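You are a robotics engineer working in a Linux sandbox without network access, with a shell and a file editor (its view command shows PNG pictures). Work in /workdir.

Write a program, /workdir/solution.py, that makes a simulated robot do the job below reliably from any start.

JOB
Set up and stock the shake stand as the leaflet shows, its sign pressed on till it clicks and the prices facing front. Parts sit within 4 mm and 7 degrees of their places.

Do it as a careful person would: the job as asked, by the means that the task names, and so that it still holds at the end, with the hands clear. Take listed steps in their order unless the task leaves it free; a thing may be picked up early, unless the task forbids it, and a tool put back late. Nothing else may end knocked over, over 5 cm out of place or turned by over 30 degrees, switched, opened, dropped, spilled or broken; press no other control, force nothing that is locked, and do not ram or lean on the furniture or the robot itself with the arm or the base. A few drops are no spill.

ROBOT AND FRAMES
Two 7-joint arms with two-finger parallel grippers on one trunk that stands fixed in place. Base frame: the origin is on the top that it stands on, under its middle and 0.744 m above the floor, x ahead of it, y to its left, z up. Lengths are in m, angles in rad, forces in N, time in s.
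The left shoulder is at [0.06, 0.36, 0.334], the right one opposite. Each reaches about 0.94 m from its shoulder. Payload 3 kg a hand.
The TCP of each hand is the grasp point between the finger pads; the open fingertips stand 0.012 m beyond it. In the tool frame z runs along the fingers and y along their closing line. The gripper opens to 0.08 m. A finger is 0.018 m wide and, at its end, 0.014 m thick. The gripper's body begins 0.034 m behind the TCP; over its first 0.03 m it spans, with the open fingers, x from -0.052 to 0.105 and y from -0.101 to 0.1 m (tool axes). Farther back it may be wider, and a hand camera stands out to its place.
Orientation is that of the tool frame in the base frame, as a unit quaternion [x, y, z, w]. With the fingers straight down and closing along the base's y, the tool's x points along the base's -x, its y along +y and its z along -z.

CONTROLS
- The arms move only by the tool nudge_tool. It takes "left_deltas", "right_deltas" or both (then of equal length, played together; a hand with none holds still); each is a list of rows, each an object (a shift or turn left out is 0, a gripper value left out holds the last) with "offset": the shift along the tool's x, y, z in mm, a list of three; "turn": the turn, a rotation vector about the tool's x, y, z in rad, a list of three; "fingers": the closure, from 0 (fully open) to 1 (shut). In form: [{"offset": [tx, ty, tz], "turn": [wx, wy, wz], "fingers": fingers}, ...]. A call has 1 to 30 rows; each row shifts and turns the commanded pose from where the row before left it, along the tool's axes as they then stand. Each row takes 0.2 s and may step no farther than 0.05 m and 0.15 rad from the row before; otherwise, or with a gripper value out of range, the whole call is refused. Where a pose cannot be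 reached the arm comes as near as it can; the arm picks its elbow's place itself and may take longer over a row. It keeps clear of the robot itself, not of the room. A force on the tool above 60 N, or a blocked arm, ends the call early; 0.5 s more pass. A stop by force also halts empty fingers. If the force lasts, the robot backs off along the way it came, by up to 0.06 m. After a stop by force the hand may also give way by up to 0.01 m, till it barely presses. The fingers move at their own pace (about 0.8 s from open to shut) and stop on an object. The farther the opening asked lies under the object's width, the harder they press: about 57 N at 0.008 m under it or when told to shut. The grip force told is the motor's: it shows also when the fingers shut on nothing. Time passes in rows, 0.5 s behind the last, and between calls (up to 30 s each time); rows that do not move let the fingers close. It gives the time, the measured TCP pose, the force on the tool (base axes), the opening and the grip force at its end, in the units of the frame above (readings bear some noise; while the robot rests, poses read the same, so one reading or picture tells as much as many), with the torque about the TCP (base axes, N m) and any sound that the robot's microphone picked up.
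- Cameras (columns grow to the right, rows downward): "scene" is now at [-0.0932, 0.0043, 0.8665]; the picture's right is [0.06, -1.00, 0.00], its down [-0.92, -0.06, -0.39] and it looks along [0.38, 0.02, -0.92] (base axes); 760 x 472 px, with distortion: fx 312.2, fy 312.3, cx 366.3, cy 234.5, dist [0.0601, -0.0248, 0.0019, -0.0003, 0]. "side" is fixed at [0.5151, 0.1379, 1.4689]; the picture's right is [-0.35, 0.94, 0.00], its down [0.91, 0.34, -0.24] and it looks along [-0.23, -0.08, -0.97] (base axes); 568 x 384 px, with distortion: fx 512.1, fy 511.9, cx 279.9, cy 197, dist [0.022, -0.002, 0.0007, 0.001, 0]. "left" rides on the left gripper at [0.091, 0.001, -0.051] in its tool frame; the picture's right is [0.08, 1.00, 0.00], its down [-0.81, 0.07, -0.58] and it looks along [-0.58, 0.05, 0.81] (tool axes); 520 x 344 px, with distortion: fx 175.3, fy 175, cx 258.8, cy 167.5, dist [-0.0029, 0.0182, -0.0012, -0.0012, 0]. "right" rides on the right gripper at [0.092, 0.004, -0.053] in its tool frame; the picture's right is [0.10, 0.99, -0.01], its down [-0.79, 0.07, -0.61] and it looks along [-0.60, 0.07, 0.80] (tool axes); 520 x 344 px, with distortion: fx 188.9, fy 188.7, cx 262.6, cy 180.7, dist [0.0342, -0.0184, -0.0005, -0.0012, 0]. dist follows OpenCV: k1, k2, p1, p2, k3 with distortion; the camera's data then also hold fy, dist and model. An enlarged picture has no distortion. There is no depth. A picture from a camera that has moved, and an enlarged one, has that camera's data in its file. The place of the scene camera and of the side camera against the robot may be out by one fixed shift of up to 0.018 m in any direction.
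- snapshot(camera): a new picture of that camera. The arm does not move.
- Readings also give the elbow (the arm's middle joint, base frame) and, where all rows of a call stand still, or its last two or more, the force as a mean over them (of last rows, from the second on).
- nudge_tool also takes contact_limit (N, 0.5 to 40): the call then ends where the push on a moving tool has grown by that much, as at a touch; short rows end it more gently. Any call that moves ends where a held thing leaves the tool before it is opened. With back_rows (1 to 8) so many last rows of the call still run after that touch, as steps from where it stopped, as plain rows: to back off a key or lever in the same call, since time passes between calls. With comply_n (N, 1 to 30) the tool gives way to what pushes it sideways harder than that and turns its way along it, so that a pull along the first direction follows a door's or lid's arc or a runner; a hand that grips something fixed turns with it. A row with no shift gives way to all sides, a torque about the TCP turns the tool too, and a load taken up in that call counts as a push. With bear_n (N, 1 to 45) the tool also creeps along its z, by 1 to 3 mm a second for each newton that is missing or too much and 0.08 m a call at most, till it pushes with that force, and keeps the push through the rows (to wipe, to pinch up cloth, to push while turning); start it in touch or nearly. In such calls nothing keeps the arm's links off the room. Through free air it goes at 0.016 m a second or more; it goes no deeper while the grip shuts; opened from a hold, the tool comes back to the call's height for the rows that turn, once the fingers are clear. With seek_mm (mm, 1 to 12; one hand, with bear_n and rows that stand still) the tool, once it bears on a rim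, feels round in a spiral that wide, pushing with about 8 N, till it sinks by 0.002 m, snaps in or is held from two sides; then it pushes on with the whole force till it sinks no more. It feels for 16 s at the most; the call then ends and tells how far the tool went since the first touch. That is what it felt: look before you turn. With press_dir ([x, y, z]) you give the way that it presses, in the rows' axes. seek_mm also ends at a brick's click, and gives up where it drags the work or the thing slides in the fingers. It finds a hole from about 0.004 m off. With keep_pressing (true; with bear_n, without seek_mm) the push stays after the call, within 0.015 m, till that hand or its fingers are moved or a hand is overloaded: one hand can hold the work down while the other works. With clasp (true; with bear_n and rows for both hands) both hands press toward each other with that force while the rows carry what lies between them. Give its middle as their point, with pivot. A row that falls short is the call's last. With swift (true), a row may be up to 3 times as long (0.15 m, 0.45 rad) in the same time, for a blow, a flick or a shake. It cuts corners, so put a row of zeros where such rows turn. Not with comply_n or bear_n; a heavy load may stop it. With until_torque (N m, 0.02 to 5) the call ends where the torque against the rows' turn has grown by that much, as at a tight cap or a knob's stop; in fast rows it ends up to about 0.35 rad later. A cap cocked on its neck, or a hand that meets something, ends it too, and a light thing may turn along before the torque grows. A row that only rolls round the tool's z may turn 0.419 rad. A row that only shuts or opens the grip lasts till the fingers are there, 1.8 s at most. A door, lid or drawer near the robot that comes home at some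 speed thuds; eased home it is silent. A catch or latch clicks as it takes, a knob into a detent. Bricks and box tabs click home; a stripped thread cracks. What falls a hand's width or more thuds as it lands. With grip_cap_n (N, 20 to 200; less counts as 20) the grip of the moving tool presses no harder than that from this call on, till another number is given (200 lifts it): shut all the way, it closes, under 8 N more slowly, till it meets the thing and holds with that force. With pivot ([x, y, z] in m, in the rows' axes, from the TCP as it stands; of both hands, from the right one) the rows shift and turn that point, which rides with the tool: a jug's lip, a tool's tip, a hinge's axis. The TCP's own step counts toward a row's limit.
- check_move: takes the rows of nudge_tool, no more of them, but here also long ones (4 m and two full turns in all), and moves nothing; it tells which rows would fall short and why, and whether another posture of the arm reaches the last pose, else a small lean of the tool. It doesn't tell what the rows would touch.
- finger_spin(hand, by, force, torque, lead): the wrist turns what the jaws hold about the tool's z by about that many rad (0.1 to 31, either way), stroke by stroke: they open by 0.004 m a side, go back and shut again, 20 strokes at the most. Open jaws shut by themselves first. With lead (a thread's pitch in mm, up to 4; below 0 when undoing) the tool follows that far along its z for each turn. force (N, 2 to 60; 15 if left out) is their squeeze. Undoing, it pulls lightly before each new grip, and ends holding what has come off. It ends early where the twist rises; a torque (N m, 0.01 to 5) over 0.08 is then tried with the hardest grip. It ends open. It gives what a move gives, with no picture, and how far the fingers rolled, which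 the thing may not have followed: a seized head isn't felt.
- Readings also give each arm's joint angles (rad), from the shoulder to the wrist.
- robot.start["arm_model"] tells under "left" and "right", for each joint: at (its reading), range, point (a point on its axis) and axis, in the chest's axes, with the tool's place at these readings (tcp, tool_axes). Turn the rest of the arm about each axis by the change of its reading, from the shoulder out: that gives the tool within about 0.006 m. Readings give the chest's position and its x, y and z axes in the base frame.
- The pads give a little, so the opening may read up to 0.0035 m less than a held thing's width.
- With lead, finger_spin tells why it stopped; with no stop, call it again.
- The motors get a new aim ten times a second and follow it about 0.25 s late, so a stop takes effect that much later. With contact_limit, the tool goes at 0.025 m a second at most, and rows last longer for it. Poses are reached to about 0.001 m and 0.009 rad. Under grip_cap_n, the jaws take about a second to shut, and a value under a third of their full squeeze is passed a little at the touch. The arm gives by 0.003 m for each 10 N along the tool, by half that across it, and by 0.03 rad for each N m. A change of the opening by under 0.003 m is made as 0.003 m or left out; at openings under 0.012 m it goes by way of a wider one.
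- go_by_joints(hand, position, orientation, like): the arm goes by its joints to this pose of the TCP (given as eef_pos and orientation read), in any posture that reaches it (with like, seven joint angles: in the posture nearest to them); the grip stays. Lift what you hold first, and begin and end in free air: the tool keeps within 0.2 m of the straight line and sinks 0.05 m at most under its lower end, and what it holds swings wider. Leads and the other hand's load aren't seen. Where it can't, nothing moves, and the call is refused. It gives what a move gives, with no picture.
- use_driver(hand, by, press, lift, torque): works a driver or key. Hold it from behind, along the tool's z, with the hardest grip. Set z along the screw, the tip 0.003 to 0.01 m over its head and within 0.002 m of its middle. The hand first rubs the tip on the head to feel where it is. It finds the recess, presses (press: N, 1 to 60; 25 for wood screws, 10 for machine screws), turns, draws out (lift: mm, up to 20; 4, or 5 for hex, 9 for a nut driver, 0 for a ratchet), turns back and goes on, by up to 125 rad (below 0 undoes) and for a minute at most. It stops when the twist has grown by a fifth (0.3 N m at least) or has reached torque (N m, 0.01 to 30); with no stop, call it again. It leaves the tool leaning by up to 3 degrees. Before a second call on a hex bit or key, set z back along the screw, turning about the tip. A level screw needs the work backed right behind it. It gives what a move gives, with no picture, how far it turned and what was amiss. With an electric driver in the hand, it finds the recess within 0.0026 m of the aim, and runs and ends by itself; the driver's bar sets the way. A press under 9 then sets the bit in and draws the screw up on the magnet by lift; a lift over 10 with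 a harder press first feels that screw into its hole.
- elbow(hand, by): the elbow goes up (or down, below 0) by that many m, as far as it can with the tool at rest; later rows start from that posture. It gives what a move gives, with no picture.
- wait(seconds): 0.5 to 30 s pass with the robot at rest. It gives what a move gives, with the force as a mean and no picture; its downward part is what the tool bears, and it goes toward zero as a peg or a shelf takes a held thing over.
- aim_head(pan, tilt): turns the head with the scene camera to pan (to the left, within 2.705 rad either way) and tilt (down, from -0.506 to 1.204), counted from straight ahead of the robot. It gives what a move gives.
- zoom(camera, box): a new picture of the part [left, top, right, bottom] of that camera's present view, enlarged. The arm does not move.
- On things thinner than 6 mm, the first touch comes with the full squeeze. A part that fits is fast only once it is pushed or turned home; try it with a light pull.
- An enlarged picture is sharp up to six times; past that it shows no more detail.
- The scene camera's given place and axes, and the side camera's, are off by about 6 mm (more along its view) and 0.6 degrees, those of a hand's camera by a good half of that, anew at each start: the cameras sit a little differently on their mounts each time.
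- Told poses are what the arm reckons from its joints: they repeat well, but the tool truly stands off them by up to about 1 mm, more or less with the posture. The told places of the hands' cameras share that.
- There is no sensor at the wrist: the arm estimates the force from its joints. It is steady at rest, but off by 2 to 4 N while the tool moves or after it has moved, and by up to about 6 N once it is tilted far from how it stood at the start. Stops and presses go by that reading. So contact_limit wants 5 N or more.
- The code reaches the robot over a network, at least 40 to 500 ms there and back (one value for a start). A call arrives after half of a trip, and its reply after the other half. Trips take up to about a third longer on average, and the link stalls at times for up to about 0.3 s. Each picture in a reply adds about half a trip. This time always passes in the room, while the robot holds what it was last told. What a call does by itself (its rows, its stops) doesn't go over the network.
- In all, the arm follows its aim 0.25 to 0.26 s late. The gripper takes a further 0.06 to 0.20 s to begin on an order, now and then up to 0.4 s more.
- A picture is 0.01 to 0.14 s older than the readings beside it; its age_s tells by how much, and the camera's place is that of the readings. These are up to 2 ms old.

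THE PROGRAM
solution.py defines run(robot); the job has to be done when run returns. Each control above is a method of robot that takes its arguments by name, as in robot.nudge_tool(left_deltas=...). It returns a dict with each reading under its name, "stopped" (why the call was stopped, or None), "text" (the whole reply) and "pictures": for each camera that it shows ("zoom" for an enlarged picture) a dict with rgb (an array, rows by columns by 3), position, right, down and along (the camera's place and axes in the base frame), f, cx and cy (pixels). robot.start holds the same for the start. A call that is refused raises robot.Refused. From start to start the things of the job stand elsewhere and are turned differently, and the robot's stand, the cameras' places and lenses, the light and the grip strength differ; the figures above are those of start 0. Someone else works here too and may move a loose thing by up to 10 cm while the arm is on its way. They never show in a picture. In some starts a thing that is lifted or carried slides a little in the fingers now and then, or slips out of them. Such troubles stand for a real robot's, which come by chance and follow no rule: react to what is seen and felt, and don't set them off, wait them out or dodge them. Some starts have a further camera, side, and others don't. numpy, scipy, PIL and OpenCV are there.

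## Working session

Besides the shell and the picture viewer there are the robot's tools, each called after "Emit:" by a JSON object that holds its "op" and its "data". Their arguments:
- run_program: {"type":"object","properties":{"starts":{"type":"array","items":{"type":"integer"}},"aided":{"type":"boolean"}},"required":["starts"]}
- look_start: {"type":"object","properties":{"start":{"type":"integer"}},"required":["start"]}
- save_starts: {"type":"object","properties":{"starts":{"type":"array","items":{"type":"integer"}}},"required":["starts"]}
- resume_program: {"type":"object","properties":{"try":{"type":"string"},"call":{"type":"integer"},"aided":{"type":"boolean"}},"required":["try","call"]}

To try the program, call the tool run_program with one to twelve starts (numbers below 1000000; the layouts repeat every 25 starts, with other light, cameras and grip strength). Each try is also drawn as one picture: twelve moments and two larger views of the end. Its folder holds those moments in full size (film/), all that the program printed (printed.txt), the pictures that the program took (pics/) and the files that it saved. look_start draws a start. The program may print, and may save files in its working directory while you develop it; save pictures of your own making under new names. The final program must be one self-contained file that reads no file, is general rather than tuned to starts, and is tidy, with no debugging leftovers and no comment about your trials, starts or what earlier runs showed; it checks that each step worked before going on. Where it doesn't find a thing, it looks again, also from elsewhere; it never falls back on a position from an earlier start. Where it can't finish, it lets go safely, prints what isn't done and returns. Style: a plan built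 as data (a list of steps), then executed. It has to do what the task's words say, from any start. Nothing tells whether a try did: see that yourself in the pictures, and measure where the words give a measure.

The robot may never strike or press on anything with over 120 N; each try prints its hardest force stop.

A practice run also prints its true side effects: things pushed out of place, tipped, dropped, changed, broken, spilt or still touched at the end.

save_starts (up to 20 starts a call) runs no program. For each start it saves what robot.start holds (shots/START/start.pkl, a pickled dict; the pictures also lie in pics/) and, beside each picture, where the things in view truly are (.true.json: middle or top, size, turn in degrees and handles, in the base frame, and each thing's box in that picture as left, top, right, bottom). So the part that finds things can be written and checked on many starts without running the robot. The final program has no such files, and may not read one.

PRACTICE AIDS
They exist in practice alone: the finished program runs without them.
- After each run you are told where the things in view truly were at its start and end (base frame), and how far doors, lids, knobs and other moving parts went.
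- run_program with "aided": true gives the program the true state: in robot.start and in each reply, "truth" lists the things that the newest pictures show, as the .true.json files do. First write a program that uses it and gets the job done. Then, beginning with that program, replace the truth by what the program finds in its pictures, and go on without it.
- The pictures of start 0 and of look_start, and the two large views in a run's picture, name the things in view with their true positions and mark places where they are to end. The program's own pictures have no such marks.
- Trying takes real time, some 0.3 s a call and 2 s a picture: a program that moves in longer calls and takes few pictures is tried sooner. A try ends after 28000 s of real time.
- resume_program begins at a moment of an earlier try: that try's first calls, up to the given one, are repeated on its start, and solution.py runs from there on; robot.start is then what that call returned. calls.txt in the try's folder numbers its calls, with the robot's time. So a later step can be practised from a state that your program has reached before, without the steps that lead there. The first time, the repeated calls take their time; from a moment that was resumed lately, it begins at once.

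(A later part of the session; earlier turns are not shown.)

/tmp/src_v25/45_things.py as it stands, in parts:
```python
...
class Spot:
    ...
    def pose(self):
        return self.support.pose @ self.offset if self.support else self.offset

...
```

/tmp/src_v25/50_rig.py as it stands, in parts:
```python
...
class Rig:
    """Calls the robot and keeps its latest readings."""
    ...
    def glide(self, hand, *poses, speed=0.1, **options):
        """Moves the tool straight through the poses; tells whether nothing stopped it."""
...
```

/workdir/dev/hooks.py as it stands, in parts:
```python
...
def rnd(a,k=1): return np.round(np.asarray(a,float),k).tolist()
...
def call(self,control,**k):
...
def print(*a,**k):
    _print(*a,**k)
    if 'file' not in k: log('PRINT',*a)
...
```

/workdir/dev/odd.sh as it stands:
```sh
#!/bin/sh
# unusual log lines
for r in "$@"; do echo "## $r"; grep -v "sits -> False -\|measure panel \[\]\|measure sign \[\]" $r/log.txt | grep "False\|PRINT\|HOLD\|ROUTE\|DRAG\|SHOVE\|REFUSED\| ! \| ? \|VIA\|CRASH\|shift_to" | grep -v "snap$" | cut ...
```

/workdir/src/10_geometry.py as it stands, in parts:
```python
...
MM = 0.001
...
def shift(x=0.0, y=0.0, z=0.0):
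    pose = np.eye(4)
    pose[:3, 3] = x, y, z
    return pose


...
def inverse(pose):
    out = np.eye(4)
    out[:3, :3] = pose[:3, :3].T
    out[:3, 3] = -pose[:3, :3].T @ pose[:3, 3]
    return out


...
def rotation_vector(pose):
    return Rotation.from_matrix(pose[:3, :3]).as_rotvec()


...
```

Emit:
{"op": "run_program", "data": {"starts": [37,39,41,29,32,38,42,33,34], "aided": true}}

```text
start 37: the program ran to its end; ended at 1641 s after 645 calls; force stops 1, the hardest at 60 N; side effects: none; picture: runs/031_start37/film.png
truly, at the start (base frame, m): stand base middle [0.161, 0.12, 0.022], turned -95.0 degrees; punched back panel middle [0.446, 0.28, 0.083], turned -93.0 degrees; lane divider middle [0.4, 0.426, 0.034], turned 87.0 degrees; lane divider middle [0.385, 0.14, 0.034], turned 87.0 degrees; price ticket middle [0.334, 0.286, 0.025], turned 87.0 degrees; shake bottle middle [0.304, -0.222, 0.063], turned -122.0 degrees; shake bottle middle [0.198, -0.186, 0.063], turned -119.0 degrees; price ticket middle [0.33, 0.206, 0.025], turned 87.0 degrees; shake bottle middle [0.479, -0.208, 0.063], turned 56.0 degrees; shake bottle middle [0.445, -0.018, 0.063], turned -24.0 degrees; price ticket middle [0.338, 0.365, 0.025], turned 87.0 degrees; shake bottle middle [0.246, -0.317, 0.063], turned -35.0 degrees; shake bottle middle [0.352, 0.032, 0.063], turned 138.0 degrees; header sign middle [0.398, 0.283, 0.034], turned 87.0 degrees; stand leaflet middle [0.63, -0.257, 0.123], turned -89.0 degrees; slotted block middle [0.392, 0.283, 0.006], turned -93.0 degrees
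truly, at the end (base frame, m): stand base middle [0.284, -0.041, 0.022], turned -95.0 degrees; punched back panel middle [0.359, -0.048, 0.091], turned -95.0 degrees; lane divider middle [0.284, -0.073, 0.042], turned 85.0 degrees; lane divider middle [0.29, -0.009, 0.042], turned -95.0 degrees; price ticket middle [0.334, 0.285, 0.025], turned 87.0 degrees; shake bottle middle [0.322, 0.021, 0.077], turned 113.0 degrees; shake bottle middle [0.265, 0.025, 0.077], turned 116.0 degrees; price ticket middle [0.4, 0.352, 0.025], turned -93.0 degrees; shake bottle middle [0.317, -0.044, 0.077], turned 142.0 degrees; shake bottle middle [0.259, -0.04, 0.077], turned 1.0 degrees; price ticket middle [0.338, 0.365, 0.025], turned 87.0 degrees; shake bottle middle [0.251, -0.102, 0.077], turned 79.0 degrees; shake bottle middle [0.309, -0.108, 0.077], turned 162.0 degrees; header sign middle [0.359, -0.048, 0.191], turned 85.0 degrees; purple-collared spray head middle [0.35, 0.806, 0.096], turned -88.0 degrees; orange-collared spray head middle [0.42, 0.809, 0.096], turned -88.0 degrees
truly, parts that move: stapler arm turns from 0 (shut) to 9 (open) degrees: -0 at the start, -0 to -0 on the way, -0 at the end
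see that the hands can get at the base: the base did not come along
see that the hands can get at the base: the base did not come along
see that the hands can get at the base: the base did not come along
put in the middle ticket: no hand can take the ticket to its place
put in the middle ticket: no hand can take the ticket to its place
put in the middle ticket: no hand can take the ticket to its place
put in the middle ticket: no hand can take the ticket to its place
put in the middle ticket: the left arm does not get there
Not done: put in the middle ticket; put in the left ticket; put in the right ticket; check the stand; take the hands clear.
VERDICT worst 388.8 back panel [1.4, 2.3, 10.2] 0 0 sign [1.4, 2.3, 21.7] 0 0 left divider [0.2, 0.6, 4.5] 0 0

start 39: the program ran to its end; ended at 958 s after 470 calls; force stops 0; side effects: none; picture: runs/031_start39/film.png
truly, at the start (base frame, m): stand base middle [0.221, -0.001, 0.019], turned 34.0 degrees; punched back panel middle [0.275, 0.335, 0.077], turned -89.0 degrees; lane divider middle [0.221, 0.472, 0.03], turned 91.0 degrees; lane divider middle [0.225, 0.196, 0.03], turned 91.0 degrees; price ticket middle [0.167, 0.333, 0.022], turned 91.0 degrees; shake bottle middle [0.406, -0.154, 0.058], turned 99.0 degrees; shake bottle middle [0.171, -0.167, 0.058], turned -62.0 degrees; price ticket middle [0.168, 0.256, 0.022], turned 91.0 degrees; shake bottle middle [0.394, -0.368, 0.058], turned 104.0 degrees; shake bottle middle [0.451, -0.262, 0.058], turned -177.0 degrees; price ticket middle [0.166, 0.41, 0.022], turned 91.0 degrees; shake bottle middle [0.331, -0.302, 0.058], turned -57.0 degrees; shake bottle middle [0.448, 0.102, 0.058], turned -108.0 degrees; header sign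 middle [0.228, 0.334, 0.03], turned 91.0 degrees; stand leaflet middle [0.619, -0.329, 0.132], turned -87.0 degrees; stapler arm middle [0.666, -0.691, 0.034], turned to -0.0 degrees (shut 0.0, open 9.0)
truly, at the end (base frame, m): stand base middle [0.221, -0.001, 0.019], turned 34.0 degrees; punched back panel middle [0.181, 0.059, 0.086], turned 34.0 degrees; lane divider middle [0.245, 0.019, 0.038], turned 34.0 degrees; lane divider middle [0.194, -0.016, 0.038], turned 34.0 degrees; price ticket middle [0.211, -0.097, 0.03], turned 34.0 degrees; shake bottle middle [0.183, -0.057, 0.072], turned 103.0 degrees; shake bottle middle [0.154, -0.012, 0.072], turned -148.0 degrees; price ticket middle [0.262, -0.062, 0.03], turned 34.0 degrees; shake bottle middle [0.205, 0.023, 0.072], turned 138.0 degrees; shake bottle middle [0.234, -0.021, 0.072], turned -169.0 degrees; price ticket middle [0.314, -0.027, 0.03], turned 34.0 degrees; shake bottle middle [0.255, 0.059, 0.072], turned -113.0 degrees; shake bottle middle [0.286, 0.012, 0.072], turned -164.0 degrees; header sign middle [0.181, 0.059, 0.182], turned -146.0 degrees; yellow-collared spray head middle [0.245, 0.727, 0.093], turned -87.0 degrees; purple-collared spray head middle [0.315, 0.731, 0.093], turned -87.0 degrees
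truly, parts that move: stapler arm turns from 0 (shut) to 9 (open) degrees: -0 at the start, -0 to -0 on the way, -0 at the end
The stand is set up and stocked.
VERDICT worst 2.1

start 41: the program ran to its end; ended at 910 s after 471 calls; force stops 0; side effects: none; picture: runs/031_start41/film.png
truly, at the start (base frame, m): stand base middle [0.214, 0.109, 0.018], turned -127.0 degrees; punched back panel middle [0.433, 0.439, 0.076], turned -81.0 degrees; lane divider middle [0.36, 0.567, 0.029], turned 99.0 degrees; lane divider middle [0.403, 0.295, 0.029], turned 99.0 degrees; price ticket middle [0.326, 0.422, 0.021], turned 99.0 degrees; shake bottle middle [0.515, 0.071, 0.056], turned -89.0 degrees; shake bottle middle [0.437, 0.04, 0.056], turned 157.0 degrees; price ticket middle [0.338, 0.347, 0.021], turned 99.0 degrees; shake bottle middle [0.349, -0.155, 0.056], turned -162.0 degrees; shake bottle middle [0.36, -0.285, 0.056], turned 10.0 degrees; price ticket middle [0.314, 0.498, 0.021], turned 99.0 degrees; shake bottle middle [0.413, -0.168, 0.056], turned 105.0 degrees; shake bottle middle [0.284, -0.093, 0.056], turned -139.0 degrees; header sign middle [0.386, 0.432, 0.029], turned 99.0 degrees; stand leaflet middle [0.575, -0.257, 0.126], turned -91.0 degrees; slotted block middle [0.381, 0.431, 0.002], turned -81.0 degrees
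truly, at the end (base frame, m): stand base middle [0.333, 0.049, 0.018], turned -127.0 degrees; punched back panel middle [0.391, 0.005, 0.084], turned -127.0 degrees; lane divider middle [0.354, 0.072, 0.037], turned 53.0 degrees; lane divider middle [0.317, 0.024, 0.037], turned 53.0 degrees; price ticket middle [0.312, 0.144, 0.029], turned -127.0 degrees; shake bottle middle [0.351, 0.113, 0.071], turned -67.0 degrees; shake bottle middle [0.394, 0.081, 0.071], turned 150.0 degrees; price ticket middle [0.275, 0.095, 0.029], turned -128.0 degrees; shake bottle middle [0.314, 0.066, 0.071], turned -170.0 degrees; shake bottle middle [0.357, 0.031, 0.071], turned 32.0 degrees; price ticket middle [0.238, 0.045, 0.029], turned -127.0 degrees; shake bottle middle [0.278, 0.016, 0.071], turned 128.0 degrees; shake bottle middle [0.319, -0.017, 0.071], turned -86.0 degrees; header sign middle [0.391, 0.005, 0.18], turned 53.0 degrees; purple-collared spray head middle [0.386, 0.844, 0.092], turned -93.0 degrees; orange-collared spray head middle [0.456, 0.841, 0.092], turned -93.0 degrees
truly, parts that move: stapler arm turns from 0 (shut) to 9 (open) degrees: -0 at the start, -0 to -0 on the way, -0 at the end
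The stand is set up and stocked.
VERDICT worst 1.4

start 29: the program ran to its end; ended at 586 s after 253 calls; force stops 2, the hardest at 60 N; side effects: none; picture: runs/031_start29/film.png
truly, at the start (base frame, m): stand base middle [0.184, 0.041, 0.017], turned -91.0 degrees; punched back panel middle [0.309, 0.353, 0.075], turned -106.0 degrees; lane divider middle [0.298, 0.499, 0.028], turned 74.0 degrees; lane divider middle [0.221, 0.236, 0.028], turned 74.0 degrees; price ticket middle [0.206, 0.383, 0.02], turned 74.0 degrees; shake bottle middle [0.459, 0.138, 0.056], turned 89.0 degrees; shake bottle middle [0.326, -0.208, 0.056], turned 3.0 degrees; price ticket middle [0.184, 0.31, 0.02], turned 74.0 degrees; shake bottle middle [0.104, -0.137, 0.056], turned 63.0 degrees; shake bottle middle [0.425, -0.206, 0.056], turned 102.0 degrees; price ticket middle [0.227, 0.456, 0.02], turned 74.0 degrees; shake bottle middle [0.465, -0.065, 0.056], turned -67.0 degrees; shake bottle middle [0.381, 0.052, 0.056], turned -124.0 degrees; header sign middle [0.264, 0.366, 0.028], turned 74.0 degrees; stand leaflet middle [0.631, -0.23, 0.136], turned -89.0 degrees; stapler arm middle [0.653, -0.601, 0.034], turned to -0.0 degrees (shut 0.0, open 9.0)
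truly, at the end (base frame, m): stand base middle [0.213, 0.045, 0.017], turned -93.0 degrees; punched back panel middle [0.309, 0.353, 0.075], turned -106.0 degrees; lane divider middle [0.298, 0.499, 0.028], turned 74.0 degrees; lane divider middle [0.221, 0.236, 0.028], turned 74.0 degrees; price ticket middle [0.206, 0.383, 0.02], turned 74.0 degrees; shake bottle middle [0.459, 0.138, 0.056], turned 89.0 degrees; shake bottle middle [0.326, -0.208, 0.056], turned 3.0 degrees; price ticket middle [0.184, 0.31, 0.02], turned 74.0 degrees; shake bottle middle [0.104, -0.137, 0.056], turned 63.0 degrees; shake bottle middle [0.425, -0.206, 0.056], turned 102.0 degrees; price ticket middle [0.227, 0.456, 0.02], turned 74.0 degrees; shake bottle middle [0.465, -0.065, 0.056], turned -67.0 degrees; shake bottle middle [0.44, 0.28, 0.056], turned -94.0 degrees; header sign middle [0.264, 0.366, 0.028], turned 74.0 degrees; orange-collared spray head middle [0.424, 0.834, 0.092], turned -89.0 degrees; blue-collared spray head middle [0.493, 0.836, 0.092], turned -89.0 degrees
truly, parts that move: stapler arm turns from 0 (shut) to 9 (open) degrees: -0 at the start, -0 to -0 on the way, -0 at the end
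see that the hands can get at the base: the base did not come along
see that the hands can get at the base: the base did not come along
see that the hands can get at the base: the base did not come along
see that the hands can get at the base: the base did not come along
see that the hands can get at the base: the base did not come along
Not done: see that the hands can get at the base; stand the back panel in the base; see that the hands can get at the tickets; press the sign on till it clicks; put in the left divider; put in the right divider; put in the back left bottle; put in the back middle bottle; put in the back right bottle; put in the front left bottle; put in the front middle bottle; put in the front right bottle; put in the middle ticket; put in the left ticket; put in the right ticket; check the stand; take the hands clear.
VERDICT worst 325.9 back panel [-312.0, 10.8, -8.1] -13 3 sign [-0.6, -50.0, -142.0] 1 0 left divider [-2.7, 160.6, -8.4] -13 0

start 32: the program ran to its end; ended at 822 s after 331 calls; force stops 0; side effects: none; picture: runs/031_start32/film.png
truly, at the start (base frame, m): stand base middle [0.289, 0.181, 0.022], turned -88.0 degrees; punched back panel middle [0.294, 0.527, 0.082], turned -82.0 degrees; lane divider middle [0.22, 0.66, 0.034], turned 98.0 degrees; lane divider middle [0.261, 0.377, 0.034], turned 98.0 degrees; price ticket middle [0.183, 0.511, 0.025], turned 98.0 degrees; shake bottle middle [0.305, 0.023, 0.062], turned -52.0 degrees; shake bottle middle [0.446, 0.091, 0.062], turned 79.0 degrees; price ticket middle [0.194, 0.432, 0.025], turned 98.0 degrees; shake bottle middle [0.32, -0.081, 0.062], turned 157.0 degrees; shake bottle middle [0.364, -0.182, 0.062], turned -142.0 degrees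; price ticket middle [0.172, 0.589, 0.025], turned 98.0 degrees; shake bottle middle [0.24, -0.186, 0.062], turned -66.0 degrees; shake bottle middle [0.162, 0.077, 0.062], turned -128.0 degrees; header sign middle [0.246, 0.52, 0.034], turned 98.0 degrees; yellow-collared spray head middle [0.205, 0.896, 0.096], turned -86.0 degrees; yellow trigger middle [0.203, 0.925, 0.142], turned to -0.0 degrees (shut 0.0, open 20.0)
truly, at the end (base frame, m): stand base middle [0.31, 0.158, 0.022], turned -87.0 degrees; punched back panel middle [0.294, 0.527, 0.082], turned -82.0 degrees; lane divider middle [0.22, 0.66, 0.034], turned 98.0 degrees; lane divider middle [0.261, 0.377, 0.034], turned 98.0 degrees; price ticket middle [0.183, 0.511, 0.025], turned 98.0 degrees; shake bottle middle [0.42, -0.379, 0.062], turned -141.0 degrees; shake bottle middle [0.2, -0.06, 0.062], turned 49.0 degrees; price ticket middle [0.194, 0.432, 0.025], turned 98.0 degrees; shake bottle middle [0.54, 0.18, 0.062], turned -141.0 degrees; shake bottle middle [0.364, -0.182, 0.062], turned -142.0 degrees; price ticket middle [0.172, 0.589, 0.025], turned 98.0 degrees; shake bottle middle [0.24, -0.186, 0.062], turned -66.0 degrees; shake bottle middle [0.3, -0.321, 0.062], turned -4.0 degrees; header sign middle [0.246, 0.52, 0.034], turned 98.0 degrees; yellow-collared spray head middle [0.205, 0.896, 0.096], turned -86.0 degrees; yellow trigger middle [0.203, 0.925, 0.142], turned to -0.0 degrees (shut 0.0, open 20.0)
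truly, parts that move: yellow trigger turns from 0 (shut) to 20 (open) degrees: -0 at the start, -0 to -0 on the way, -0 at the end; stapler arm turns from 0 (shut) to 9 (open) degrees: -0 at the start, -0 to -0 on the way, -0 at the end
see that the hands can get at the base: the base did not come along
see that the hands can get at the base: the base did not come along
see that the hands can get at the base: the base did not come along
see that the hands can get at the base: the base did not come along
see that the hands can get at the base: the base did not come along
Not done: see that the hands can get at the base; stand the back panel in the base; see that the hands can get at the tickets; press the sign on till it clicks; put in the left divider; put in the right divider; put in the back left bottle; put in the back middle bottle; put in the back right bottle; put in the front left bottle; put in the front middle bottle; put in the front right bottle; put in the middle ticket; put in the left ticket; put in the right ticket; check the stand; take the hands clear.
VERDICT worst 376.1 back panel [-369.9, -67.1, -8.8] 4 3 sign [-0.5, -52.8, -147.3] -0 0 left divider [-37.7, 190.6, -8.2] 4 0

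start 38: the program ran to its end; ended at 1122 s after 479 calls; force stops 0; side effects: none; picture: runs/031_start38/film.png
truly, at the start (base frame, m): stand base middle [0.246, 0.145, 0.026], turned -61.0 degrees; punched back panel middle [0.377, 0.474, 0.087], turned -94.0 degrees; lane divider middle [0.334, 0.622, 0.037], turned 86.0 degrees; lane divider middle [0.311, 0.334, 0.037], turned 86.0 degrees; price ticket middle [0.264, 0.482, 0.029], turned 86.0 degrees; shake bottle middle [0.429, 0.087, 0.066], turned -167.0 degrees; shake bottle middle [0.234, -0.239, 0.066], turned -63.0 degrees; price ticket middle [0.258, 0.403, 0.029], turned 86.0 degrees; shake bottle middle [0.542, 0.14, 0.066], turned -40.0 degrees; shake bottle middle [0.462, 0.001, 0.066], turned 18.0 degrees; price ticket middle [0.27, 0.562, 0.029], turned 86.0 degrees; shake bottle middle [0.232, -0.065, 0.066], turned -96.0 degrees; shake bottle middle [0.459, -0.183, 0.066], turned 59.0 degrees; header sign middle [0.328, 0.478, 0.037], turned 86.0 degrees; stand leaflet middle [0.632, -0.147, 0.133], turned -87.0 degrees; slotted block middle [0.323, 0.478, 0.01], turned -94.0 degrees
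truly, at the end (base frame, m): stand base middle [0.268, 0.148, 0.026], turned -61.0 degrees; punched back panel middle [0.335, 0.185, 0.095], turned 119.0 degrees; lane divider middle [0.286, 0.122, 0.046], turned 119.0 degrees; lane divider middle [0.256, 0.178, 0.046], turned -61.0 degrees; price ticket middle [0.169, 0.167, 0.037], turned -61.0 degrees; shake bottle middle [0.264, 0.219, 0.081], turned 162.0 degrees; shake bottle middle [0.213, 0.19, 0.081], turned 116.0 degrees; price ticket middle [0.2, 0.111, 0.037], turned -61.0 degrees; shake bottle middle [0.246, 0.137, 0.081], turned 15.0 degrees; shake bottle middle [0.296, 0.165, 0.081], turned 18.0 degrees; price ticket middle [0.233, 0.054, 0.037], turned -61.0 degrees; shake bottle middle [0.328, 0.107, 0.081], turned -7.0 degrees; shake bottle middle [0.275, 0.08, 0.081], turned 88.0 degrees; header sign middle [0.335, 0.185, 0.196], turned 119.0 degrees; yellow mailer left inner wall middle [0.245, -0.789, 0.002], turned to 0.0 degrees (shut 90.0, open 0.0); yellow mailer left wall top middle [0.247, -0.828, 0.002], turned to 0.0 degrees (shut 90.0, open 0.0)
truly, parts that move: yellow mailer left inner wall turns from 90 (shut) to 0 (open) degrees: 0 at the start, 0 to 0 on the way, 0 at the end; yellow mailer left wall top turns from 90 (shut) to 0 (open) degrees: 0 at the start, 0 to 0 on the way, 0 at the end; stapler arm turns from 0 (shut) to 9 (open) degrees: -0 at the start, -0 to -0 on the way, -0 at the end
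The stand is set up and stocked.
VERDICT worst 2.1

start 42: the program ran to its end; ended at 742 s after 316 calls; force stops 0; side effects: none; picture: runs/031_start42/film.png
truly, at the start (base frame, m): stand base middle [0.423, 0.079, 0.016], turned 88.0 degrees; punched back panel middle [0.398, 0.379, 0.077], turned -119.0 degrees; lane divider middle [0.421, 0.531, 0.028], turned 61.0 degrees; lane divider middle [0.281, 0.279, 0.028], turned 61.0 degrees; price ticket middle [0.3, 0.434, 0.019], turned 61.0 degrees; shake bottle middle [0.345, -0.24, 0.057], turned 9.0 degrees; shake bottle middle [0.103, 0.127, 0.057], turned 26.0 degrees; price ticket middle [0.261, 0.364, 0.019], turned 61.0 degrees; shake bottle middle [0.28, -0.09, 0.057], turned -156.0 degrees; shake bottle middle [0.231, -0.249, 0.057], turned -133.0 degrees; price ticket middle [0.339, 0.504, 0.019], turned 61.0 degrees; shake bottle middle [0.383, -0.092, 0.057], turned 154.0 degrees; shake bottle middle [0.183, -0.03, 0.057], turned -105.0 degrees; header sign middle [0.356, 0.403, 0.028], turned 61.0 degrees; stand leaflet middle [0.619, -0.192, 0.122], turned -93.0 degrees; calculator middle [0.605, 0.573, 0.0], turned -111.0 degrees
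truly, at the end (base frame, m): stand base middle [0.423, 0.079, 0.016], turned 88.0 degrees; punched back panel middle [0.398, 0.379, 0.077], turned -119.0 degrees; lane divider middle [0.421, 0.531, 0.028], turned 61.0 degrees; lane divider middle [0.281, 0.279, 0.028], turned 61.0 degrees; price ticket middle [0.3, 0.434, 0.019], turned 61.0 degrees; shake bottle middle [0.345, -0.24, 0.057], turned 9.0 degrees; shake bottle middle [0.103, 0.127, 0.057], turned 26.0 degrees; price ticket middle [0.261, 0.364, 0.019], turned 61.0 degrees; shake bottle middle [0.28, -0.09, 0.057], turned -156.0 degrees; shake bottle middle [0.232, -0.252, 0.057], turned -127.0 degrees; price ticket middle [0.339, 0.504, 0.019], turned 61.0 degrees; shake bottle middle [0.383, -0.092, 0.057], turned 154.0 degrees; shake bottle middle [0.169, -0.24, 0.017], turned -169.0 degrees; header sign middle [0.356, 0.403, 0.028], turned 61.0 degrees; orange-collared spray head middle [0.49, 0.88, 0.09], turned -93.0 degrees; jerky box middle [0.322, -0.693, 0.032], turned 11.0 degrees
truly, parts that move: stapler arm turns from 0 (shut) to 9 (open) degrees: -0 at the start, -0 to -0 on the way, -0 at the end
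see that the hands can get at the base: the bottle slipped out of the fingers
see that the hands can get at the base: cannot find the bottles
see that the hands can get at the base: cannot find the bottles
see that the hands can get at the base: cannot find the bottles
see that the hands can get at the base: cannot find the bottles
Not done: see that the hands can get at the base; stand the back panel in the base; see that the hands can get at the tickets; press the sign on till it clicks; put in the left divider; put in the right divider; put in the back left bottle; put in the back middle bottle; put in the back right bottle; put in the front left bottle; put in the front middle bottle; put in the front right bottle; put in the middle ticket; put in the left ticket; put in the right ticket; check the stand; take the hands clear.
VERDICT worst 423.5 back panel [298.1, -40.7, -9.0] -27 3 sign [-0.3, -53.4, -149.6] 0 0 left divider [145.6, -226.4, -8.8] -27 0

start 33: the program ran to its end; ended at 1138 s after 578 calls; force stops 0; side effects: none; picture: runs/031_start33/film.png
truly, at the start (base frame, m): stand base middle [0.372, 0.088, 0.018], turned 111.0 degrees; punched back panel middle [0.322, 0.372, 0.073], turned -89.0 degrees; lane divider middle [0.271, 0.501, 0.029], turned 91.0 degrees; lane divider middle [0.274, 0.241, 0.029], turned 91.0 degrees; price ticket middle [0.22, 0.37, 0.021], turned 91.0 degrees; shake bottle middle [0.081, 0.077, 0.055], turned -60.0 degrees; shake bottle middle [0.216, -0.263, 0.055], turned -36.0 degrees; price ticket middle [0.221, 0.298, 0.021], turned -89.0 degrees; shake bottle middle [0.348, -0.151, 0.055], turned -172.0 degrees; shake bottle middle [0.319, -0.232, 0.055], turned -75.0 degrees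; price ticket middle [0.219, 0.443, 0.021], turned 91.0 degrees; shake bottle middle [0.181, -0.121, 0.055], turned 11.0 degrees; shake bottle middle [0.198, 0.155, 0.055], turned 77.0 degrees; header sign middle [0.277, 0.371, 0.029], turned 91.0 degrees; stand leaflet middle [0.629, -0.128, 0.134], turned -84.0 degrees; calculator middle [0.537, 0.636, 0.005], turned -88.0 degrees
truly, at the end (base frame, m): stand base middle [0.372, 0.088, 0.018], turned 111.0 degrees; punched back panel middle [0.308, 0.063, 0.081], turned -69.0 degrees; lane divider middle [0.38, 0.06, 0.036], turned 111.0 degrees; lane divider middle [0.36, 0.113, 0.036], turned 111.0 degrees; price ticket middle [0.398, 0.394, -0.003], turned -100.0 degrees; shake bottle middle [0.414, 0.043, 0.068], turned -129.0 degrees; shake bottle middle [0.366, 0.024, 0.068], turned -78.0 degrees; price ticket middle [0.437, 0.112, 0.029], turned 111.0 degrees; shake bottle middle [0.346, 0.077, 0.068], turned 179.0 degrees; shake bottle middle [0.392, 0.096, 0.068], turned -54.0 degrees; price ticket middle [0.219, 0.442, 0.021], turned 91.0 degrees; shake bottle middle [0.324, 0.13, 0.068], turned 32.0 degrees; shake bottle middle [0.374, 0.15, 0.068], turned 126.0 degrees; header sign middle [0.308, 0.063, 0.171], turned -69.0 degrees
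truly, parts that move: stapler arm turns from 0 (shut) to 9 (open) degrees: -0 at the start, -0 to -0 on the way, -0 at the end
put in the back left bottle: the bottle slipped out of the fingers
put in the left ticket: the left arm was stopped: stopped (left hand): the held thing left the tool; the commanded pose is now the measured one
put in the left ticket: the ticket is no longer where it was
put in the left ticket: the ticket slipped out of the fingers
put in the left ticket: the ticket is no longer where it was
put in the left ticket: the ticket is no longer where it was
Not done: put in the left ticket; put in the right ticket; check the stand; take the hands clear.
VERDICT worst 57.8 left ticket [57.8, -0.8, 0.4] 0 0 right ticket [-57.6, -0.8, 0.4] 0 0

start 34: the program ran to its end; ended at 688 s after 259 calls; force stops 1, the hardest at 60 N; side effects: none; picture: runs/031_start34/film.png
truly, at the start (base frame, m): stand base middle [0.281, 0.098, 0.014], turned -125.0 degrees; punched back panel middle [0.356, 0.39, 0.069], turned -89.0 degrees; lane divider middle [0.304, 0.52, 0.025], turned 91.0 degrees; lane divider middle [0.308, 0.258, 0.025], turned 91.0 degrees; price ticket middle [0.253, 0.388, 0.017], turned 91.0 degrees; shake bottle middle [0.352, -0.11, 0.051], turned -148.0 degrees; shake bottle middle [0.269, -0.128, 0.051], turned -152.0 degrees; price ticket middle [0.254, 0.315, 0.017], turned 91.0 degrees; shake bottle middle [0.13, -0.077, 0.051], turned 160.0 degrees; shake bottle middle [0.35, -0.226, 0.051], turned 82.0 degrees; price ticket middle [0.252, 0.461, 0.017], turned 91.0 degrees; shake bottle middle [0.448, -0.262, 0.051], turned 92.0 degrees; shake bottle middle [0.353, -0.378, 0.051], turned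 -115.0 degrees; header sign middle [0.311, 0.389, 0.025], turned 91.0 degrees; stand leaflet middle [0.609, -0.273, 0.126], turned -92.0 degrees; stapler arm middle [0.632, -0.625, 0.029], turned to -0.0 degrees (shut 0.0, open 9.0)
truly, at the end (base frame, m): stand base middle [0.288, 0.093, 0.014], turned -125.0 degrees; punched back panel middle [0.356, 0.39, 0.069], turned -89.0 degrees; lane divider middle [0.304, 0.52, 0.025], turned 91.0 degrees; lane divider middle [0.308, 0.258, 0.025], turned 91.0 degrees; price ticket middle [0.253, 0.388, 0.017], turned 91.0 degrees; shake bottle middle [0.519, 0.218, 0.051], turned -117.0 degrees; shake bottle middle [0.269, -0.128, 0.051], turned -152.0 degrees; price ticket middle [0.254, 0.315, 0.017], turned 91.0 degrees; shake bottle middle [0.13, -0.077, 0.051], turned 160.0 degrees; shake bottle middle [0.35, -0.226, 0.051], turned 82.0 degrees; price ticket middle [0.252, 0.461, 0.017], turned 91.0 degrees; shake bottle middle [0.448, -0.262, 0.051], turned 92.0 degrees; shake bottle middle [0.353, -0.378, 0.051], turned -115.0 degrees; header sign middle [0.311, 0.389, 0.025], turned 91.0 degrees; yellow-collared spray head middle [0.301, 0.816, 0.09], turned -90.0 degrees; purple-collared spray head middle [0.371, 0.816, 0.09], turned -90.0 degrees
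truly, parts that move: stapler arm turns from 0 (shut) to 9 (open) degrees: -0 at the start, -0 to -0 on the way, -0 at the end
see that the hands can get at the base: the base did not come along
see that the hands can get at the base: the base did not come along
see that the hands can get at the base: the base did not come along
see that the hands can get at the base: the base did not come along
see that the hands can get at the base: the base did not come along
Not done: see that the hands can get at the base; stand the back panel in the base; see that the hands can get at the tickets; press the sign on till it clicks; put in the left divider; put in the right divider; put in the back left bottle; put in the back middle bottle; put in the back right bottle; put in the front left bottle; put in the front middle bottle; put in the front right bottle; put in the middle ticket; put in the left ticket; put in the right ticket; check the stand; take the hands clear.
VERDICT worst 335.9 back panel [-281.9, -182.5, -8.7] 36 3 sign [1.1, -48.5, -135.9] 0 0 left divider [-80.3, 117.0, -8.0] 36 0
```

```bash
cd /workdir; for k in 29 34 32 37 41 38; do echo "## $k"; awk '/get at the base$/{f=1} /stand the back panel in the base$/{f=0} f' runs/031_start$k/log.txt | grep "DRAG\|LOCATE base\| ! \| ? \|grasp" | grep -v "0.03[0-9]* 0.03" | cut -c1-170 | head -14; done
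```

```text
## 29
[91|203|738] drag DRAG left base ([183.0, 41.0, -8.0], -91) ([303.0, 41.0, -8.0], -91) [-0.0, 69.0, 34.0] 0.1
[99|215|745] grasp -> 0.0213 0.0213 50.0
[100|216|747]    ! nudge_tool stopped in row 1 (left hand): the force on the tool passed its limit at 60 N (the readings are from after the stop) None
[106|226|756] locate -> LOCATE base True ([187.0, 42.0, -8.0], -91)
[125|255|777] locate -> LOCATE base True ([187.0, 42.0, -8.0], -92)
[128|261|993] drag DRAG left base ([187.0, 42.0, -8.0], -92) ([307.0, 42.0, -8.0], -92) [-0.0, 69.0, 34.0] 0.1
[135|303|1016] grasp -> 0.0213 0.0213 50.0
[136|304|1018]    ! nudge_tool stopped in row 2 (left hand): the force on the tool passed its limit at 60 N (the readings are from after the stop) None
[142|314|1029] locate -> LOCATE base True ([193.0, 43.0, -8.0], -92)
[161|344|1059] locate -> LOCATE base True ([193.0, 43.0, -8.0], -92)
[164|350|1305] drag DRAG left base ([193.0, 43.0, -8.0], -92) ([283.0, 43.0, -8.0], -92) [-0.0, 69.0, 34.0] 0.1
[171|391|1330] grasp -> 0.0213 0.0213 49.4
[172|393|1333]    ! nudge_tool stopped in row 2 (left hand): touch None
[178|403|1348] locate -> LOCATE base True ([200.0, 44.0, -8.0], -92)
## 34
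[97|249|625] drag DRAG left base ([280.0, 99.0, -9.0], -125) ([370.0, 69.0, -9.0], -125) [-0.0, 66.0, 32.0] 0.9
[105|266|636] grasp -> 0.0203 0.0204 48.6
[106|268|638]    ! nudge_tool stopped in row 1 (left hand): touch None
[112|280|657] locate -> LOCATE base True ([282.0, 99.0, -9.0], -125)
[131|316|689] locate -> LOCATE base True ([282.0, 99.0, -9.0], -125)
[134|323|818] drag DRAG left base ([282.0, 99.0, -9.0], -125) ([342.0, 39.0, -9.0], -125) [-0.0, 66.0, 32.0] 0.3
[141|368|839] grasp -> 0.0203 0.0204 48.8
[142|369|841]    ! nudge_tool stopped in row 2 (left hand): touch None
[148|381|856] locate -> LOCATE base True ([283.0, 98.0, -9.0], -125)
[167|417|886] locate -> LOCATE base True ([283.0, 98.0, -9.0], -125)
[170|424|1095] drag DRAG left base ([283.0, 98.0, -9.0], -125) ([343.0, 38.0, -9.0], -125) [-0.0, 66.0, 32.0] 0.3
[177|468|1119] grasp -> 0.0203 0.0204 48.7
[178|470|1121]    ! nudge_tool stopped in row 1 (left hand): touch None
[184|481|1134] locate -> LOCATE base True ([284.0, 97.0, -9.0], -125)
## 32
[145|354|867] drag DRAG left base ([289.0, 181.0, -4.0], -88) ([409.0, 211.0, -4.0], -88) [-0.0, 72.0, 36.0] 0.9
[155|374|879] grasp -> 0.0222 0.0222 30.4
[156|376|882]    ! nudge_tool stopped in row 2 (left hand): touch None
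[162|387|898] locate -> LOCATE base True ([307.0, 186.0, -4.0], -87)
[181|420|927] locate -> LOCATE base True ([307.0, 186.0, -4.0], -87)
[201|488|1172] drag DRAG left base ([307.0, 186.0, -4.0], -87) ([337.0, 126.0, -4.0], -87) [97.0, 32.0, 36.0] 0.2
[209|502|1182] grasp -> 0.0059 0.0055 31.5
[210|504|1184]    ! nudge_tool stopped in row 1 (left hand): touch None
[217|516|1200] locate -> LOCATE base True ([308.0, 183.0, -4.0], -87)
[236|548|1235] locate -> LOCATE base True ([308.0, 183.0, -4.0], -87)
[239|556|1374] drag DRAG left base ([308.0, 183.0, -4.0], -87) ([338.0, 123.0, -4.0], -87) [97.0, 32.0, 36.0] 0.2
[246|598|1400] grasp -> 0.0059 0.0055 30.8
[247|600|1402]    ! nudge_tool stopped in row 2 (left hand): touch None
[254|612|1416] locate -> LOCATE base True ([310.0, 177.0, -4.0], -87)
## 37
[142|361|803] drag DRAG left base ([161.0, 120.0, -3.0], -95) ([191.0, -0.0, -3.0], -95) [97.0, 32.0, 36.0] 0.2
[151|380|814] grasp -> 0.0059 0.0055 49.0
[152|382|815]    ! nudge_tool stopped in row 1 (left hand): touch None
[159|396|829] locate -> LOCATE base True ([162.0, 113.0, -3.0], -95)
[178|432|856] locate -> LOCATE base True ([162.0, 113.0, -3.0], -95)
[181|438|1069] drag DRAG left base ([162.0, 113.0, -3.0], -95) ([192.0, -7.0, -3.0], -95) [97.0, 32.0, 36.0] 0.2
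[188|485|1093] grasp -> 0.0059 0.0055 48.5
[189|486|1095]    ! nudge_tool stopped in row 1 (left hand): the force on the tool passed its limit at 60 N (the readings are from after the stop) None
[196|499|1108] locate -> LOCATE base True ([163.0, 108.0, -3.0], -95)
[215|535|1133] locate -> LOCATE base True ([163.0, 108.0, -3.0], -95)
[218|542|1319] drag DRAG left base ([163.0, 108.0, -3.0], -95) ([193.0, 18.0, -3.0], -95) [97.0, 32.0, 36.0] 0.4
[225|588|1345] grasp -> 0.0059 0.0055 49.0
[226|590|1348]    ! nudge_tool stopped in row 1 (left hand): touch None
[233|604|1362] locate -> LOCATE base True ([165.0, 100.0, -3.0], -95)
## 41
[128|291|819] drag DRAG left base ([213.0, 109.0, -7.0], -127) ([333.0, 49.0, -7.0], -127) [-0.0, 69.0, 34.0] 0.8
[136|306|828] grasp -> 0.0214 0.0214 52.7
[143|322|848] locate -> LOCATE base True ([332.0, 50.0, -7.0], -127)
## 38
[108|299|733] drag DRAG left base ([245.0, 145.0, -0.0], -61) ([275.0, 145.0, -0.0], -61) [37.0, 73.0, 36.0] 0.6
[116|315|742] grasp -> 0.0223 0.0224 38.7
[117|317|745]    ! nudge_tool stopped in row 3 (left hand): touch None
[123|328|757] locate -> LOCATE base True ([267.0, 148.0, -0.0], -61)
```

```bash
cd /workdir && cat mk; cat > dev/x1.py <<'E'
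def run(robot):
    rig=Rig(robot);h='left';p0=rig.pose(h)
    def show(t):
        r=rig.readings;d=rig.pose(h)@inverse(p0);b=[x for x in robot.snapshot(camera=h)['truth'] if x['name']=='stand base']
        print(t,rnd((rig.pose(h)-p0)[:3,3]/MM),rnd(np.degrees(rotation_vector(d))),'F',r[h+'_contact_force'],'M',r[h+'_moment'],r[h+'_opening'],(r['stopped'] or '')[:30],b and (b[0]['centre'],b[0]['yaw'],b[0]['tilt']))
    rig.call('wait',seconds=0.5);show('start')
    for x,z in ((1,0),(2,0),(3,0),(4,0),(6,0),(3,0),(3,1),(3,2),(3,4),(6,4),(12,4),(12,6),(20,6),(20,10),(30,10),(30,15),(30,25),(40,25),(40,0)):
        rig.aims[h]=rig.aims[h];rig.glide(h,shift(x*MM,0,z*MM)@p0,speed=0.02);show((x,z))
E
./mk dev/x1.py; sed -n 97,101p runs/031_start29/calls.txt
```

```text
#!/bin/sh
cd /workdir && cat src/*.py dev/hooks.py "$@" > solution.py && python -m py_compile solution.py && rm -rf __pycache__
97 210.4 s nudge_tool
98 213.8 s nudge_tool
99 215.2 s nudge_tool
100 216.5 s nudge_tool
101 217.9 s nudge_tool
```

Emit:
{"op": "resume_program", "data": {"try": "031_start29", "call": 99, "aided": true}}

```text
start 29: the program ran to its end; ended at 242 s after 40 calls; force stops 0; side effects: shake base is still touched; picture: runs/032_start29/film.png
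truly, at the start (base frame, m): stand base middle [0.184, 0.041, 0.017], turned -91.0 degrees; punched back panel middle [0.309, 0.353, 0.075], turned -106.0 degrees; lane divider middle [0.298, 0.499, 0.028], turned 74.0 degrees; lane divider middle [0.221, 0.236, 0.028], turned 74.0 degrees; price ticket middle [0.206, 0.383, 0.02], turned 74.0 degrees; shake bottle middle [0.459, 0.138, 0.056], turned 89.0 degrees; shake bottle middle [0.326, -0.208, 0.056], turned 3.0 degrees; price ticket middle [0.184, 0.31, 0.02], turned 74.0 degrees; shake bottle middle [0.104, -0.137, 0.056], turned 63.0 degrees; shake bottle middle [0.425, -0.206, 0.056], turned 102.0 degrees; price ticket middle [0.227, 0.456, 0.02], turned 74.0 degrees; shake bottle middle [0.465, -0.065, 0.056], turned -67.0 degrees; shake bottle middle [0.381, 0.052, 0.056], turned -124.0 degrees; header sign middle [0.264, 0.366, 0.028], turned 74.0 degrees; stand leaflet middle [0.631, -0.23, 0.136], turned -89.0 degrees; stapler arm middle [0.653, -0.601, 0.034], turned to -0.0 degrees (shut 0.0, open 9.0)
truly, at the end (base frame, m): stand base middle [0.226, 0.04, 0.017], turned -91.0 degrees; punched back panel middle [0.309, 0.353, 0.075], turned -106.0 degrees; lane divider middle [0.298, 0.499, 0.028], turned 74.0 degrees; lane divider middle [0.221, 0.236, 0.028], turned 74.0 degrees; price ticket middle [0.206, 0.383, 0.02], turned 74.0 degrees; shake bottle middle [0.459, 0.138, 0.056], turned 89.0 degrees; shake bottle middle [0.326, -0.208, 0.056], turned 3.0 degrees; price ticket middle [0.184, 0.31, 0.02], turned 74.0 degrees; shake bottle middle [0.104, -0.137, 0.056], turned 63.0 degrees; shake bottle middle [0.425, -0.206, 0.056], turned 102.0 degrees; price ticket middle [0.227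, 0.456, 0.02], turned 74.0 degrees; shake bottle middle [0.465, -0.065, 0.056], turned -67.0 degrees; shake bottle middle [0.44, 0.28, 0.056], turned -94.0 degrees; header sign middle [0.264, 0.366, 0.028], turned 74.0 degrees; slotted block middle [0.259, 0.367, 0.002], turned -106.0 degrees; stand leaflet middle [0.631, -0.23, 0.136], turned -89.0 degrees
truly, parts that move: stapler arm turns from 0 (shut) to 9 (open) degrees: -0 at the start, -0 to -0 on the way, -0 at the end
, 0.0] F [1.9, -1.8, 0.3] M [-0.15, -0.22, 0.01] 0.0213  ([0.184, 0.041, 0.017], -91.0, 0)
(1, 0) [0.0, 0.0, 0.2] [0.0, 0.0, 0.0] F [-4.1, -2.6, 0.3] M [-0.02, -0.77, 0.06] 0.0213  ([0.184, 0.041, 0.017], -91.0, 0)
(2, 0) [0.0, 0.1, 0.2] [0.0, 0.0, 0.0] F [-7.9, -0.3, 0.5] M [-0.34, -0.77, 0.08] 0.0213  ([0.184, 0.041, 0.017], -91.0, 0)
(3, 0) [0.0, 0.1, 0.3] [0.0, 0.0, 0.0] F [-7.9, -0.2, 6.1] M [0.1, 0.82, -0.01] 0.0213  ([0.184, 0.041, 0.017], -91.0, 0)
(4, 0) [0.0, 0.1, 0.3] [0.0, 0.0, 0.0] F [-9.6, -2.1, 0.4] M [-0.26, -0.62, 0.15] 0.0213  ([0.184, 0.041, 0.017], -91.0, 0)
(6, 0) [3.9, 0.3, 0.1] [0.2, 0.2, -0.2] F [-17.6, 2.0, 9.0] M [-0.26, 0.12, 0.0] 0.0213  ([0.189, 0.041, 0.017], -91.0, 0)
(3, 0) [3.9, 0.3, 0.1] [0.2, -0.0, -0.2] F [-5.9, 1.3, 0.0] M [-0.21, -0.53, -0.02] 0.0213  ([0.189, 0.041, 0.017], -91.0, 0)
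(3, 1) [3.9, 0.3, 0.1] [0.2, -0.0, -0.2] F [-7.5, 2.2, 1.5] M [-0.24, -0.77, -0.02] 0.0213  ([0.189, 0.041, 0.017], -91.0, 0)
(3, 2) [3.9, 0.3, 0.1] [0.2, -0.0, -0.2] F [-5.7, 0.8, -2.8] M [-0.16, -0.56, -0.02] 0.0213  ([0.189, 0.041, 0.017], -91.0, 0)
(3, 4) [3.9, 0.3, 0.3] [0.2, -0.0, -0.2] F [-6.3, 0.4, -2.8] M [-0.33, 0.8, -0.23] 0.0213  ([0.189, 0.041, 0.017], -91.0, 0)
(6, 4) [5.4, 0.9, 0.6] [0.3, -0.0, -0.1] F [-12.5, 0.5, -6.5] M [-0.35, -0.73, 0.13] 0.0213  ([0.19, 0.042, 0.017], -91.0, 0)
(12, 4) [10.6, 1.7, 1.0] [0.2, 0.1, -0.2] F [-12.5, 1.2, 0.5] M [-0.32, 0.63, -0.14] 0.0213  ([0.195, 0.042, 0.017], -91.0, 0)
(12, 6) [11.4, 1.5, 1.2] [0.4, 0.1, -0.2] F [-10.7, 1.3, -2.6] M [-0.11, -0.88, 0.11] 0.0213  ([0.196, 0.042, 0.017], -91.0, 0)
(20, 6) [22.6, 0.7, 4.1] [0.4, -0.6, -0.2] F [-4.9, 0.1, -16.0] M [0.07, -0.13, -0.21] 0.0213  ([0.207, 0.042, 0.018], -91.0, 1)
(20, 10) [24.2, 0.3, 8.8] [0.3, -1.5, -0.2] F [-3.4, 0.8, -22.1] M [0.35, -1.19, -0.32] 0.0213  ([0.209, 0.041, 0.02], -91.0, 3)
(30, 10) [30.5, -2.1, 11.2] [-0.1, -0.4, 0.1] F [0.6, -1.3, -23.4] M [0.49, -1.05, -0.15] 0.022  ([0.216, 0.039, 0.021], -91.0, 3)
(30, 15) [31.1, -2.9, 21.6] [-0.2, 0.1, -0.1] F [3.1, 2.0, -17.4] M [-0.05, -0.64, -0.43] 0.0234  ([0.217, 0.038, 0.026], -91.0, 7)
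(30, 25) [29.2, 0.5, 23.7] [-0.4, -0.4, 0.3] F [-0.9, -1.5, -24.1] M [0.36, -1.57, -0.3] 0.0234  ([0.216, 0.041, 0.027], -91.0, 8)
(40, 25) [38.5, 0.5, 23.2] [-0.6, 0.7, 0.2] F [-0.6, 1.5, -26.6] M [0.07, -1.69, -0.33] 0.0238  ([0.225, 0.041, 0.027], -91.0, 7)
(40, 0) [41.6, -0.5, 5.7] [-0.6, 2.3, 0.4] F [3.9, 4.7, 1.1] M [0.06, -0.52, -0.46] 0.0217  ([0.226, 0.04, 0.017], -91.0, 0)
```

```bash
cd /workdir && grep "calibrate ->\|LOCATE\|ROUTE\|route_to" runs/031_start37/log.txt | cut -c1-200; grep "calibrate ->" runs/030_start12/log.txt | cut -c1-250;  awk '/find the base/{f=1} /read the leaflet/{f=0} f' runs/031_start37/log.txt | cut -c1-120; W=130 dev/odd.sh runs/031_start37 | tail -n +18 | head -50
```

```text
[23|54|97] locate -> LOCATE base True ([158.0, 119.0, -5.0], -95)
[74|170|194] calibrate -> 1.060525239568134 -0.0032985697069584123 {'left': ([3.5, 0.6, 6.4], [-2.7, -3.9, -2.4]), 'right': ([-0.2, 2.7, -0.1], [-6.5, -2.8, -7.9])}
[81|192|242] locate -> LOCATE rack True ([392.0, 283.0, -3.0], -93)
[88|207|670] route_to_better_place -> ([161.0, 120.0, -3.0], -95) ROUTE [[30.0, -120.0], [150.0, -120.0]]
[159|396|829] locate -> LOCATE base True ([162.0, 113.0, -3.0], -95)
[178|432|856] locate -> LOCATE base True ([162.0, 113.0, -3.0], -95)
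[181|438|867] locate -> LOCATE rack True ([392.0, 283.0, -3.0], -93)
[181|438|1065] route_to_better_place -> ([162.0, 113.0, -3.0], -95) ROUTE [[30.0, -120.0], [150.0, -120.0]]
[196|499|1108] locate -> LOCATE base True ([163.0, 108.0, -3.0], -95)
[215|535|1133] locate -> LOCATE base True ([163.0, 108.0, -3.0], -95)
[218|542|1141] locate -> LOCATE rack True ([392.0, 283.0, -3.0], -93)
[218|542|1318] route_to_better_place -> ([163.0, 108.0, -3.0], -95) ROUTE [[30.0, -90.0], [150.0, -150.0]]
[233|604|1362] locate -> LOCATE base True ([165.0, 100.0, -3.0], -95)
[252|640|1390] locate -> LOCATE base True ([165.0, 101.0, -3.0], -95)
[255|646|1399] locate -> LOCATE rack True ([393.0, 283.0, -3.0], -93)
[255|646|1571] route_to_better_place -> ([165.0, 101.0, -3.0], -95) ROUTE [[30.0, -90.0], [120.0, -150.0]]
[270|711|1618] locate -> LOCATE base True ([191.0, 15.0, -3.0], -95)
[284|745|1646] locate -> LOCATE base True ([284.0, -40.0, -3.0], -95)
[538|1328|2281] locate -> LOCATE base True ([284.0, -41.0, -3.0], -95)
[541|1337|2289] locate -> LOCATE rack True ([392.0, 283.0, -3.0], -93)
[559|1400|2397] locate -> LOCATE base True ([284.0, -41.0, -3.0], -95)
[562|1407|2404] locate -> LOCATE rack True ([392.0, 283.0, -3.0], -93)
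[580|1470|2515] locate -> LOCATE base True ([284.0, -41.0, -3.0], -95)
[583|1477|2524] locate -> LOCATE rack True ([392.0, 283.0, -3.0], -93)
[601|1537|2631] locate -> LOCATE base True ([283.0, -41.0, -3.0], -95)
[604|1543|2637] locate -> LOCATE rack True ([392.0, 282.0, -3.0], -93)
[72|144|147] calibrate -> 1.0604994045016929 -0.0033654322430329738 {'left': ([0.3, -2.9, 0.6], [6.4, 4.6, -6.5]), 'right': ([0.9, 0.3, -2.0], [-3.2, 5.9, -1.8])}
[20|34|72] carry_out ===== find the base
[20|34|80] hunt -> base [('0.75', 159.0, 116.0), ('0.39', 382.0, 218.0)]
[23|54|93] fit_support -> 5 0.97 ([158.0, 119.0, -5.0], -95) 1.086
[23|54|94] fit_support -> 5 0.76 ([165.0, 118.0, -5.0], 85) 1.086
[23|54|95] fit_support -> 5 0.75 ([165.0, 118.0, -5.0], 85) 1.086
[23|54|97] fit_support -> 5 0.97 ([158.0, 119.0, -5.0], -95) 1.086
[23|54|97] locate -> LOCATE base True ([158.0, 119.0, -5.0], -95)
[26|61|103] fit_support -> 6 0.96 ([159.0, 117.0, -5.0], -95) 1.092
[30|69|108] fit_support -> 7 0.95 ([161.0, 124.0, -5.0], -95) 1.110
[34|76|113] fit_support -> 8 0.93 ([164.0, 119.0, -5.0], -95) 1.094
[42|95|126] fit_support -> 9 0.97 ([166.0, 122.0, -5.0], -95) 1.091
[51|120|146] fit_support -> 10 0.96 ([158.0, 121.0, -5.0], -95) 1.082
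[56|132|157]    ODD POSTURE right [-0.819, -0.351, 0.337, 1.573, -0.51, -0.061, 0.513] [-0.19, -0.138, 0.462, 2.208, -0.
[59|138|161] fit_support -> 11 0.99 ([156.0, 121.0, -5.0], -95) 1.060
[63|147|168] fit_support -> 12 0.94 ([164.0, 121.0, -5.0], -96) 1.059
[67|156|175] fit_support -> 13 0.91 ([157.0, 122.0, -5.0], -95) 1.058
[69|160|183]    ODD POSTURE right [0.677, 0.236, 0.641, 2.077, -0.061, 1.136, 1.663] [0.434, -0.035, 0.104, 2.577, 1.003
[71|165|186] fit_support -> 14 0.99 ([155.0, 125.0, -5.0], -95) 1.076
[74|170|191] fit_support -> 15 0.90 ([162.0, 115.0, -5.0], -95) 1.061
[74|170|194] calibrate -> 1.060525239568134 -0.0032985697069584123 {'left': ([3.5, 0.6, 6.4], [-2.7, -3.9, -2.4]), 'righ
[517|1259|2236] PRINT put in the middle ticket: no hand can take the ticket to its place
[541|1337|2357] PRINT put in the middle ticket: no hand can take the ticket to its place
[562|1407|2477] PRINT put in the middle ticket: no hand can take the ticket to its place
[583|1477|2596] PRINT put in the middle ticket: no hand can take the ticket to its place
[601|1537|2631]   measure panel [128] False 0.00/0.00 moved [0.0, 0.0, 0.0] [0.0, 0.0, -0.0] TRUE [7.2, -1.5, 14.5] yaw 0.3 tilt 0
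[621|1583|2671]   measure base [133] False 0.88/0.20 moved [0.1, 5.8, 0.0] [0.0, 0.0, 0.1] TRUE [0.1, 0.7, 0.9] yaw 0.1 tilt 0
[629|1605|2694] PRINT put in the middle ticket: the left arm does not get there
[632|1612|2702]    REFUSED go_by_joints was refused: it found no way there; nothing moved left [-0.33, -0.565, 0.438, 2.855, 0.543
[644|1640|2723] PRINT Not done: put in the middle ticket; put in the left ticket; put in the right ticket; check the stand; take t
[644|1640|2724] PRINT VERDICT worst 388.8 back panel [1.4, 2.3, 10.2] 0 0 sign [1.4, 2.3, 21.7] 0 0 left divider [0.2, 0.6, 4.5] 0
```

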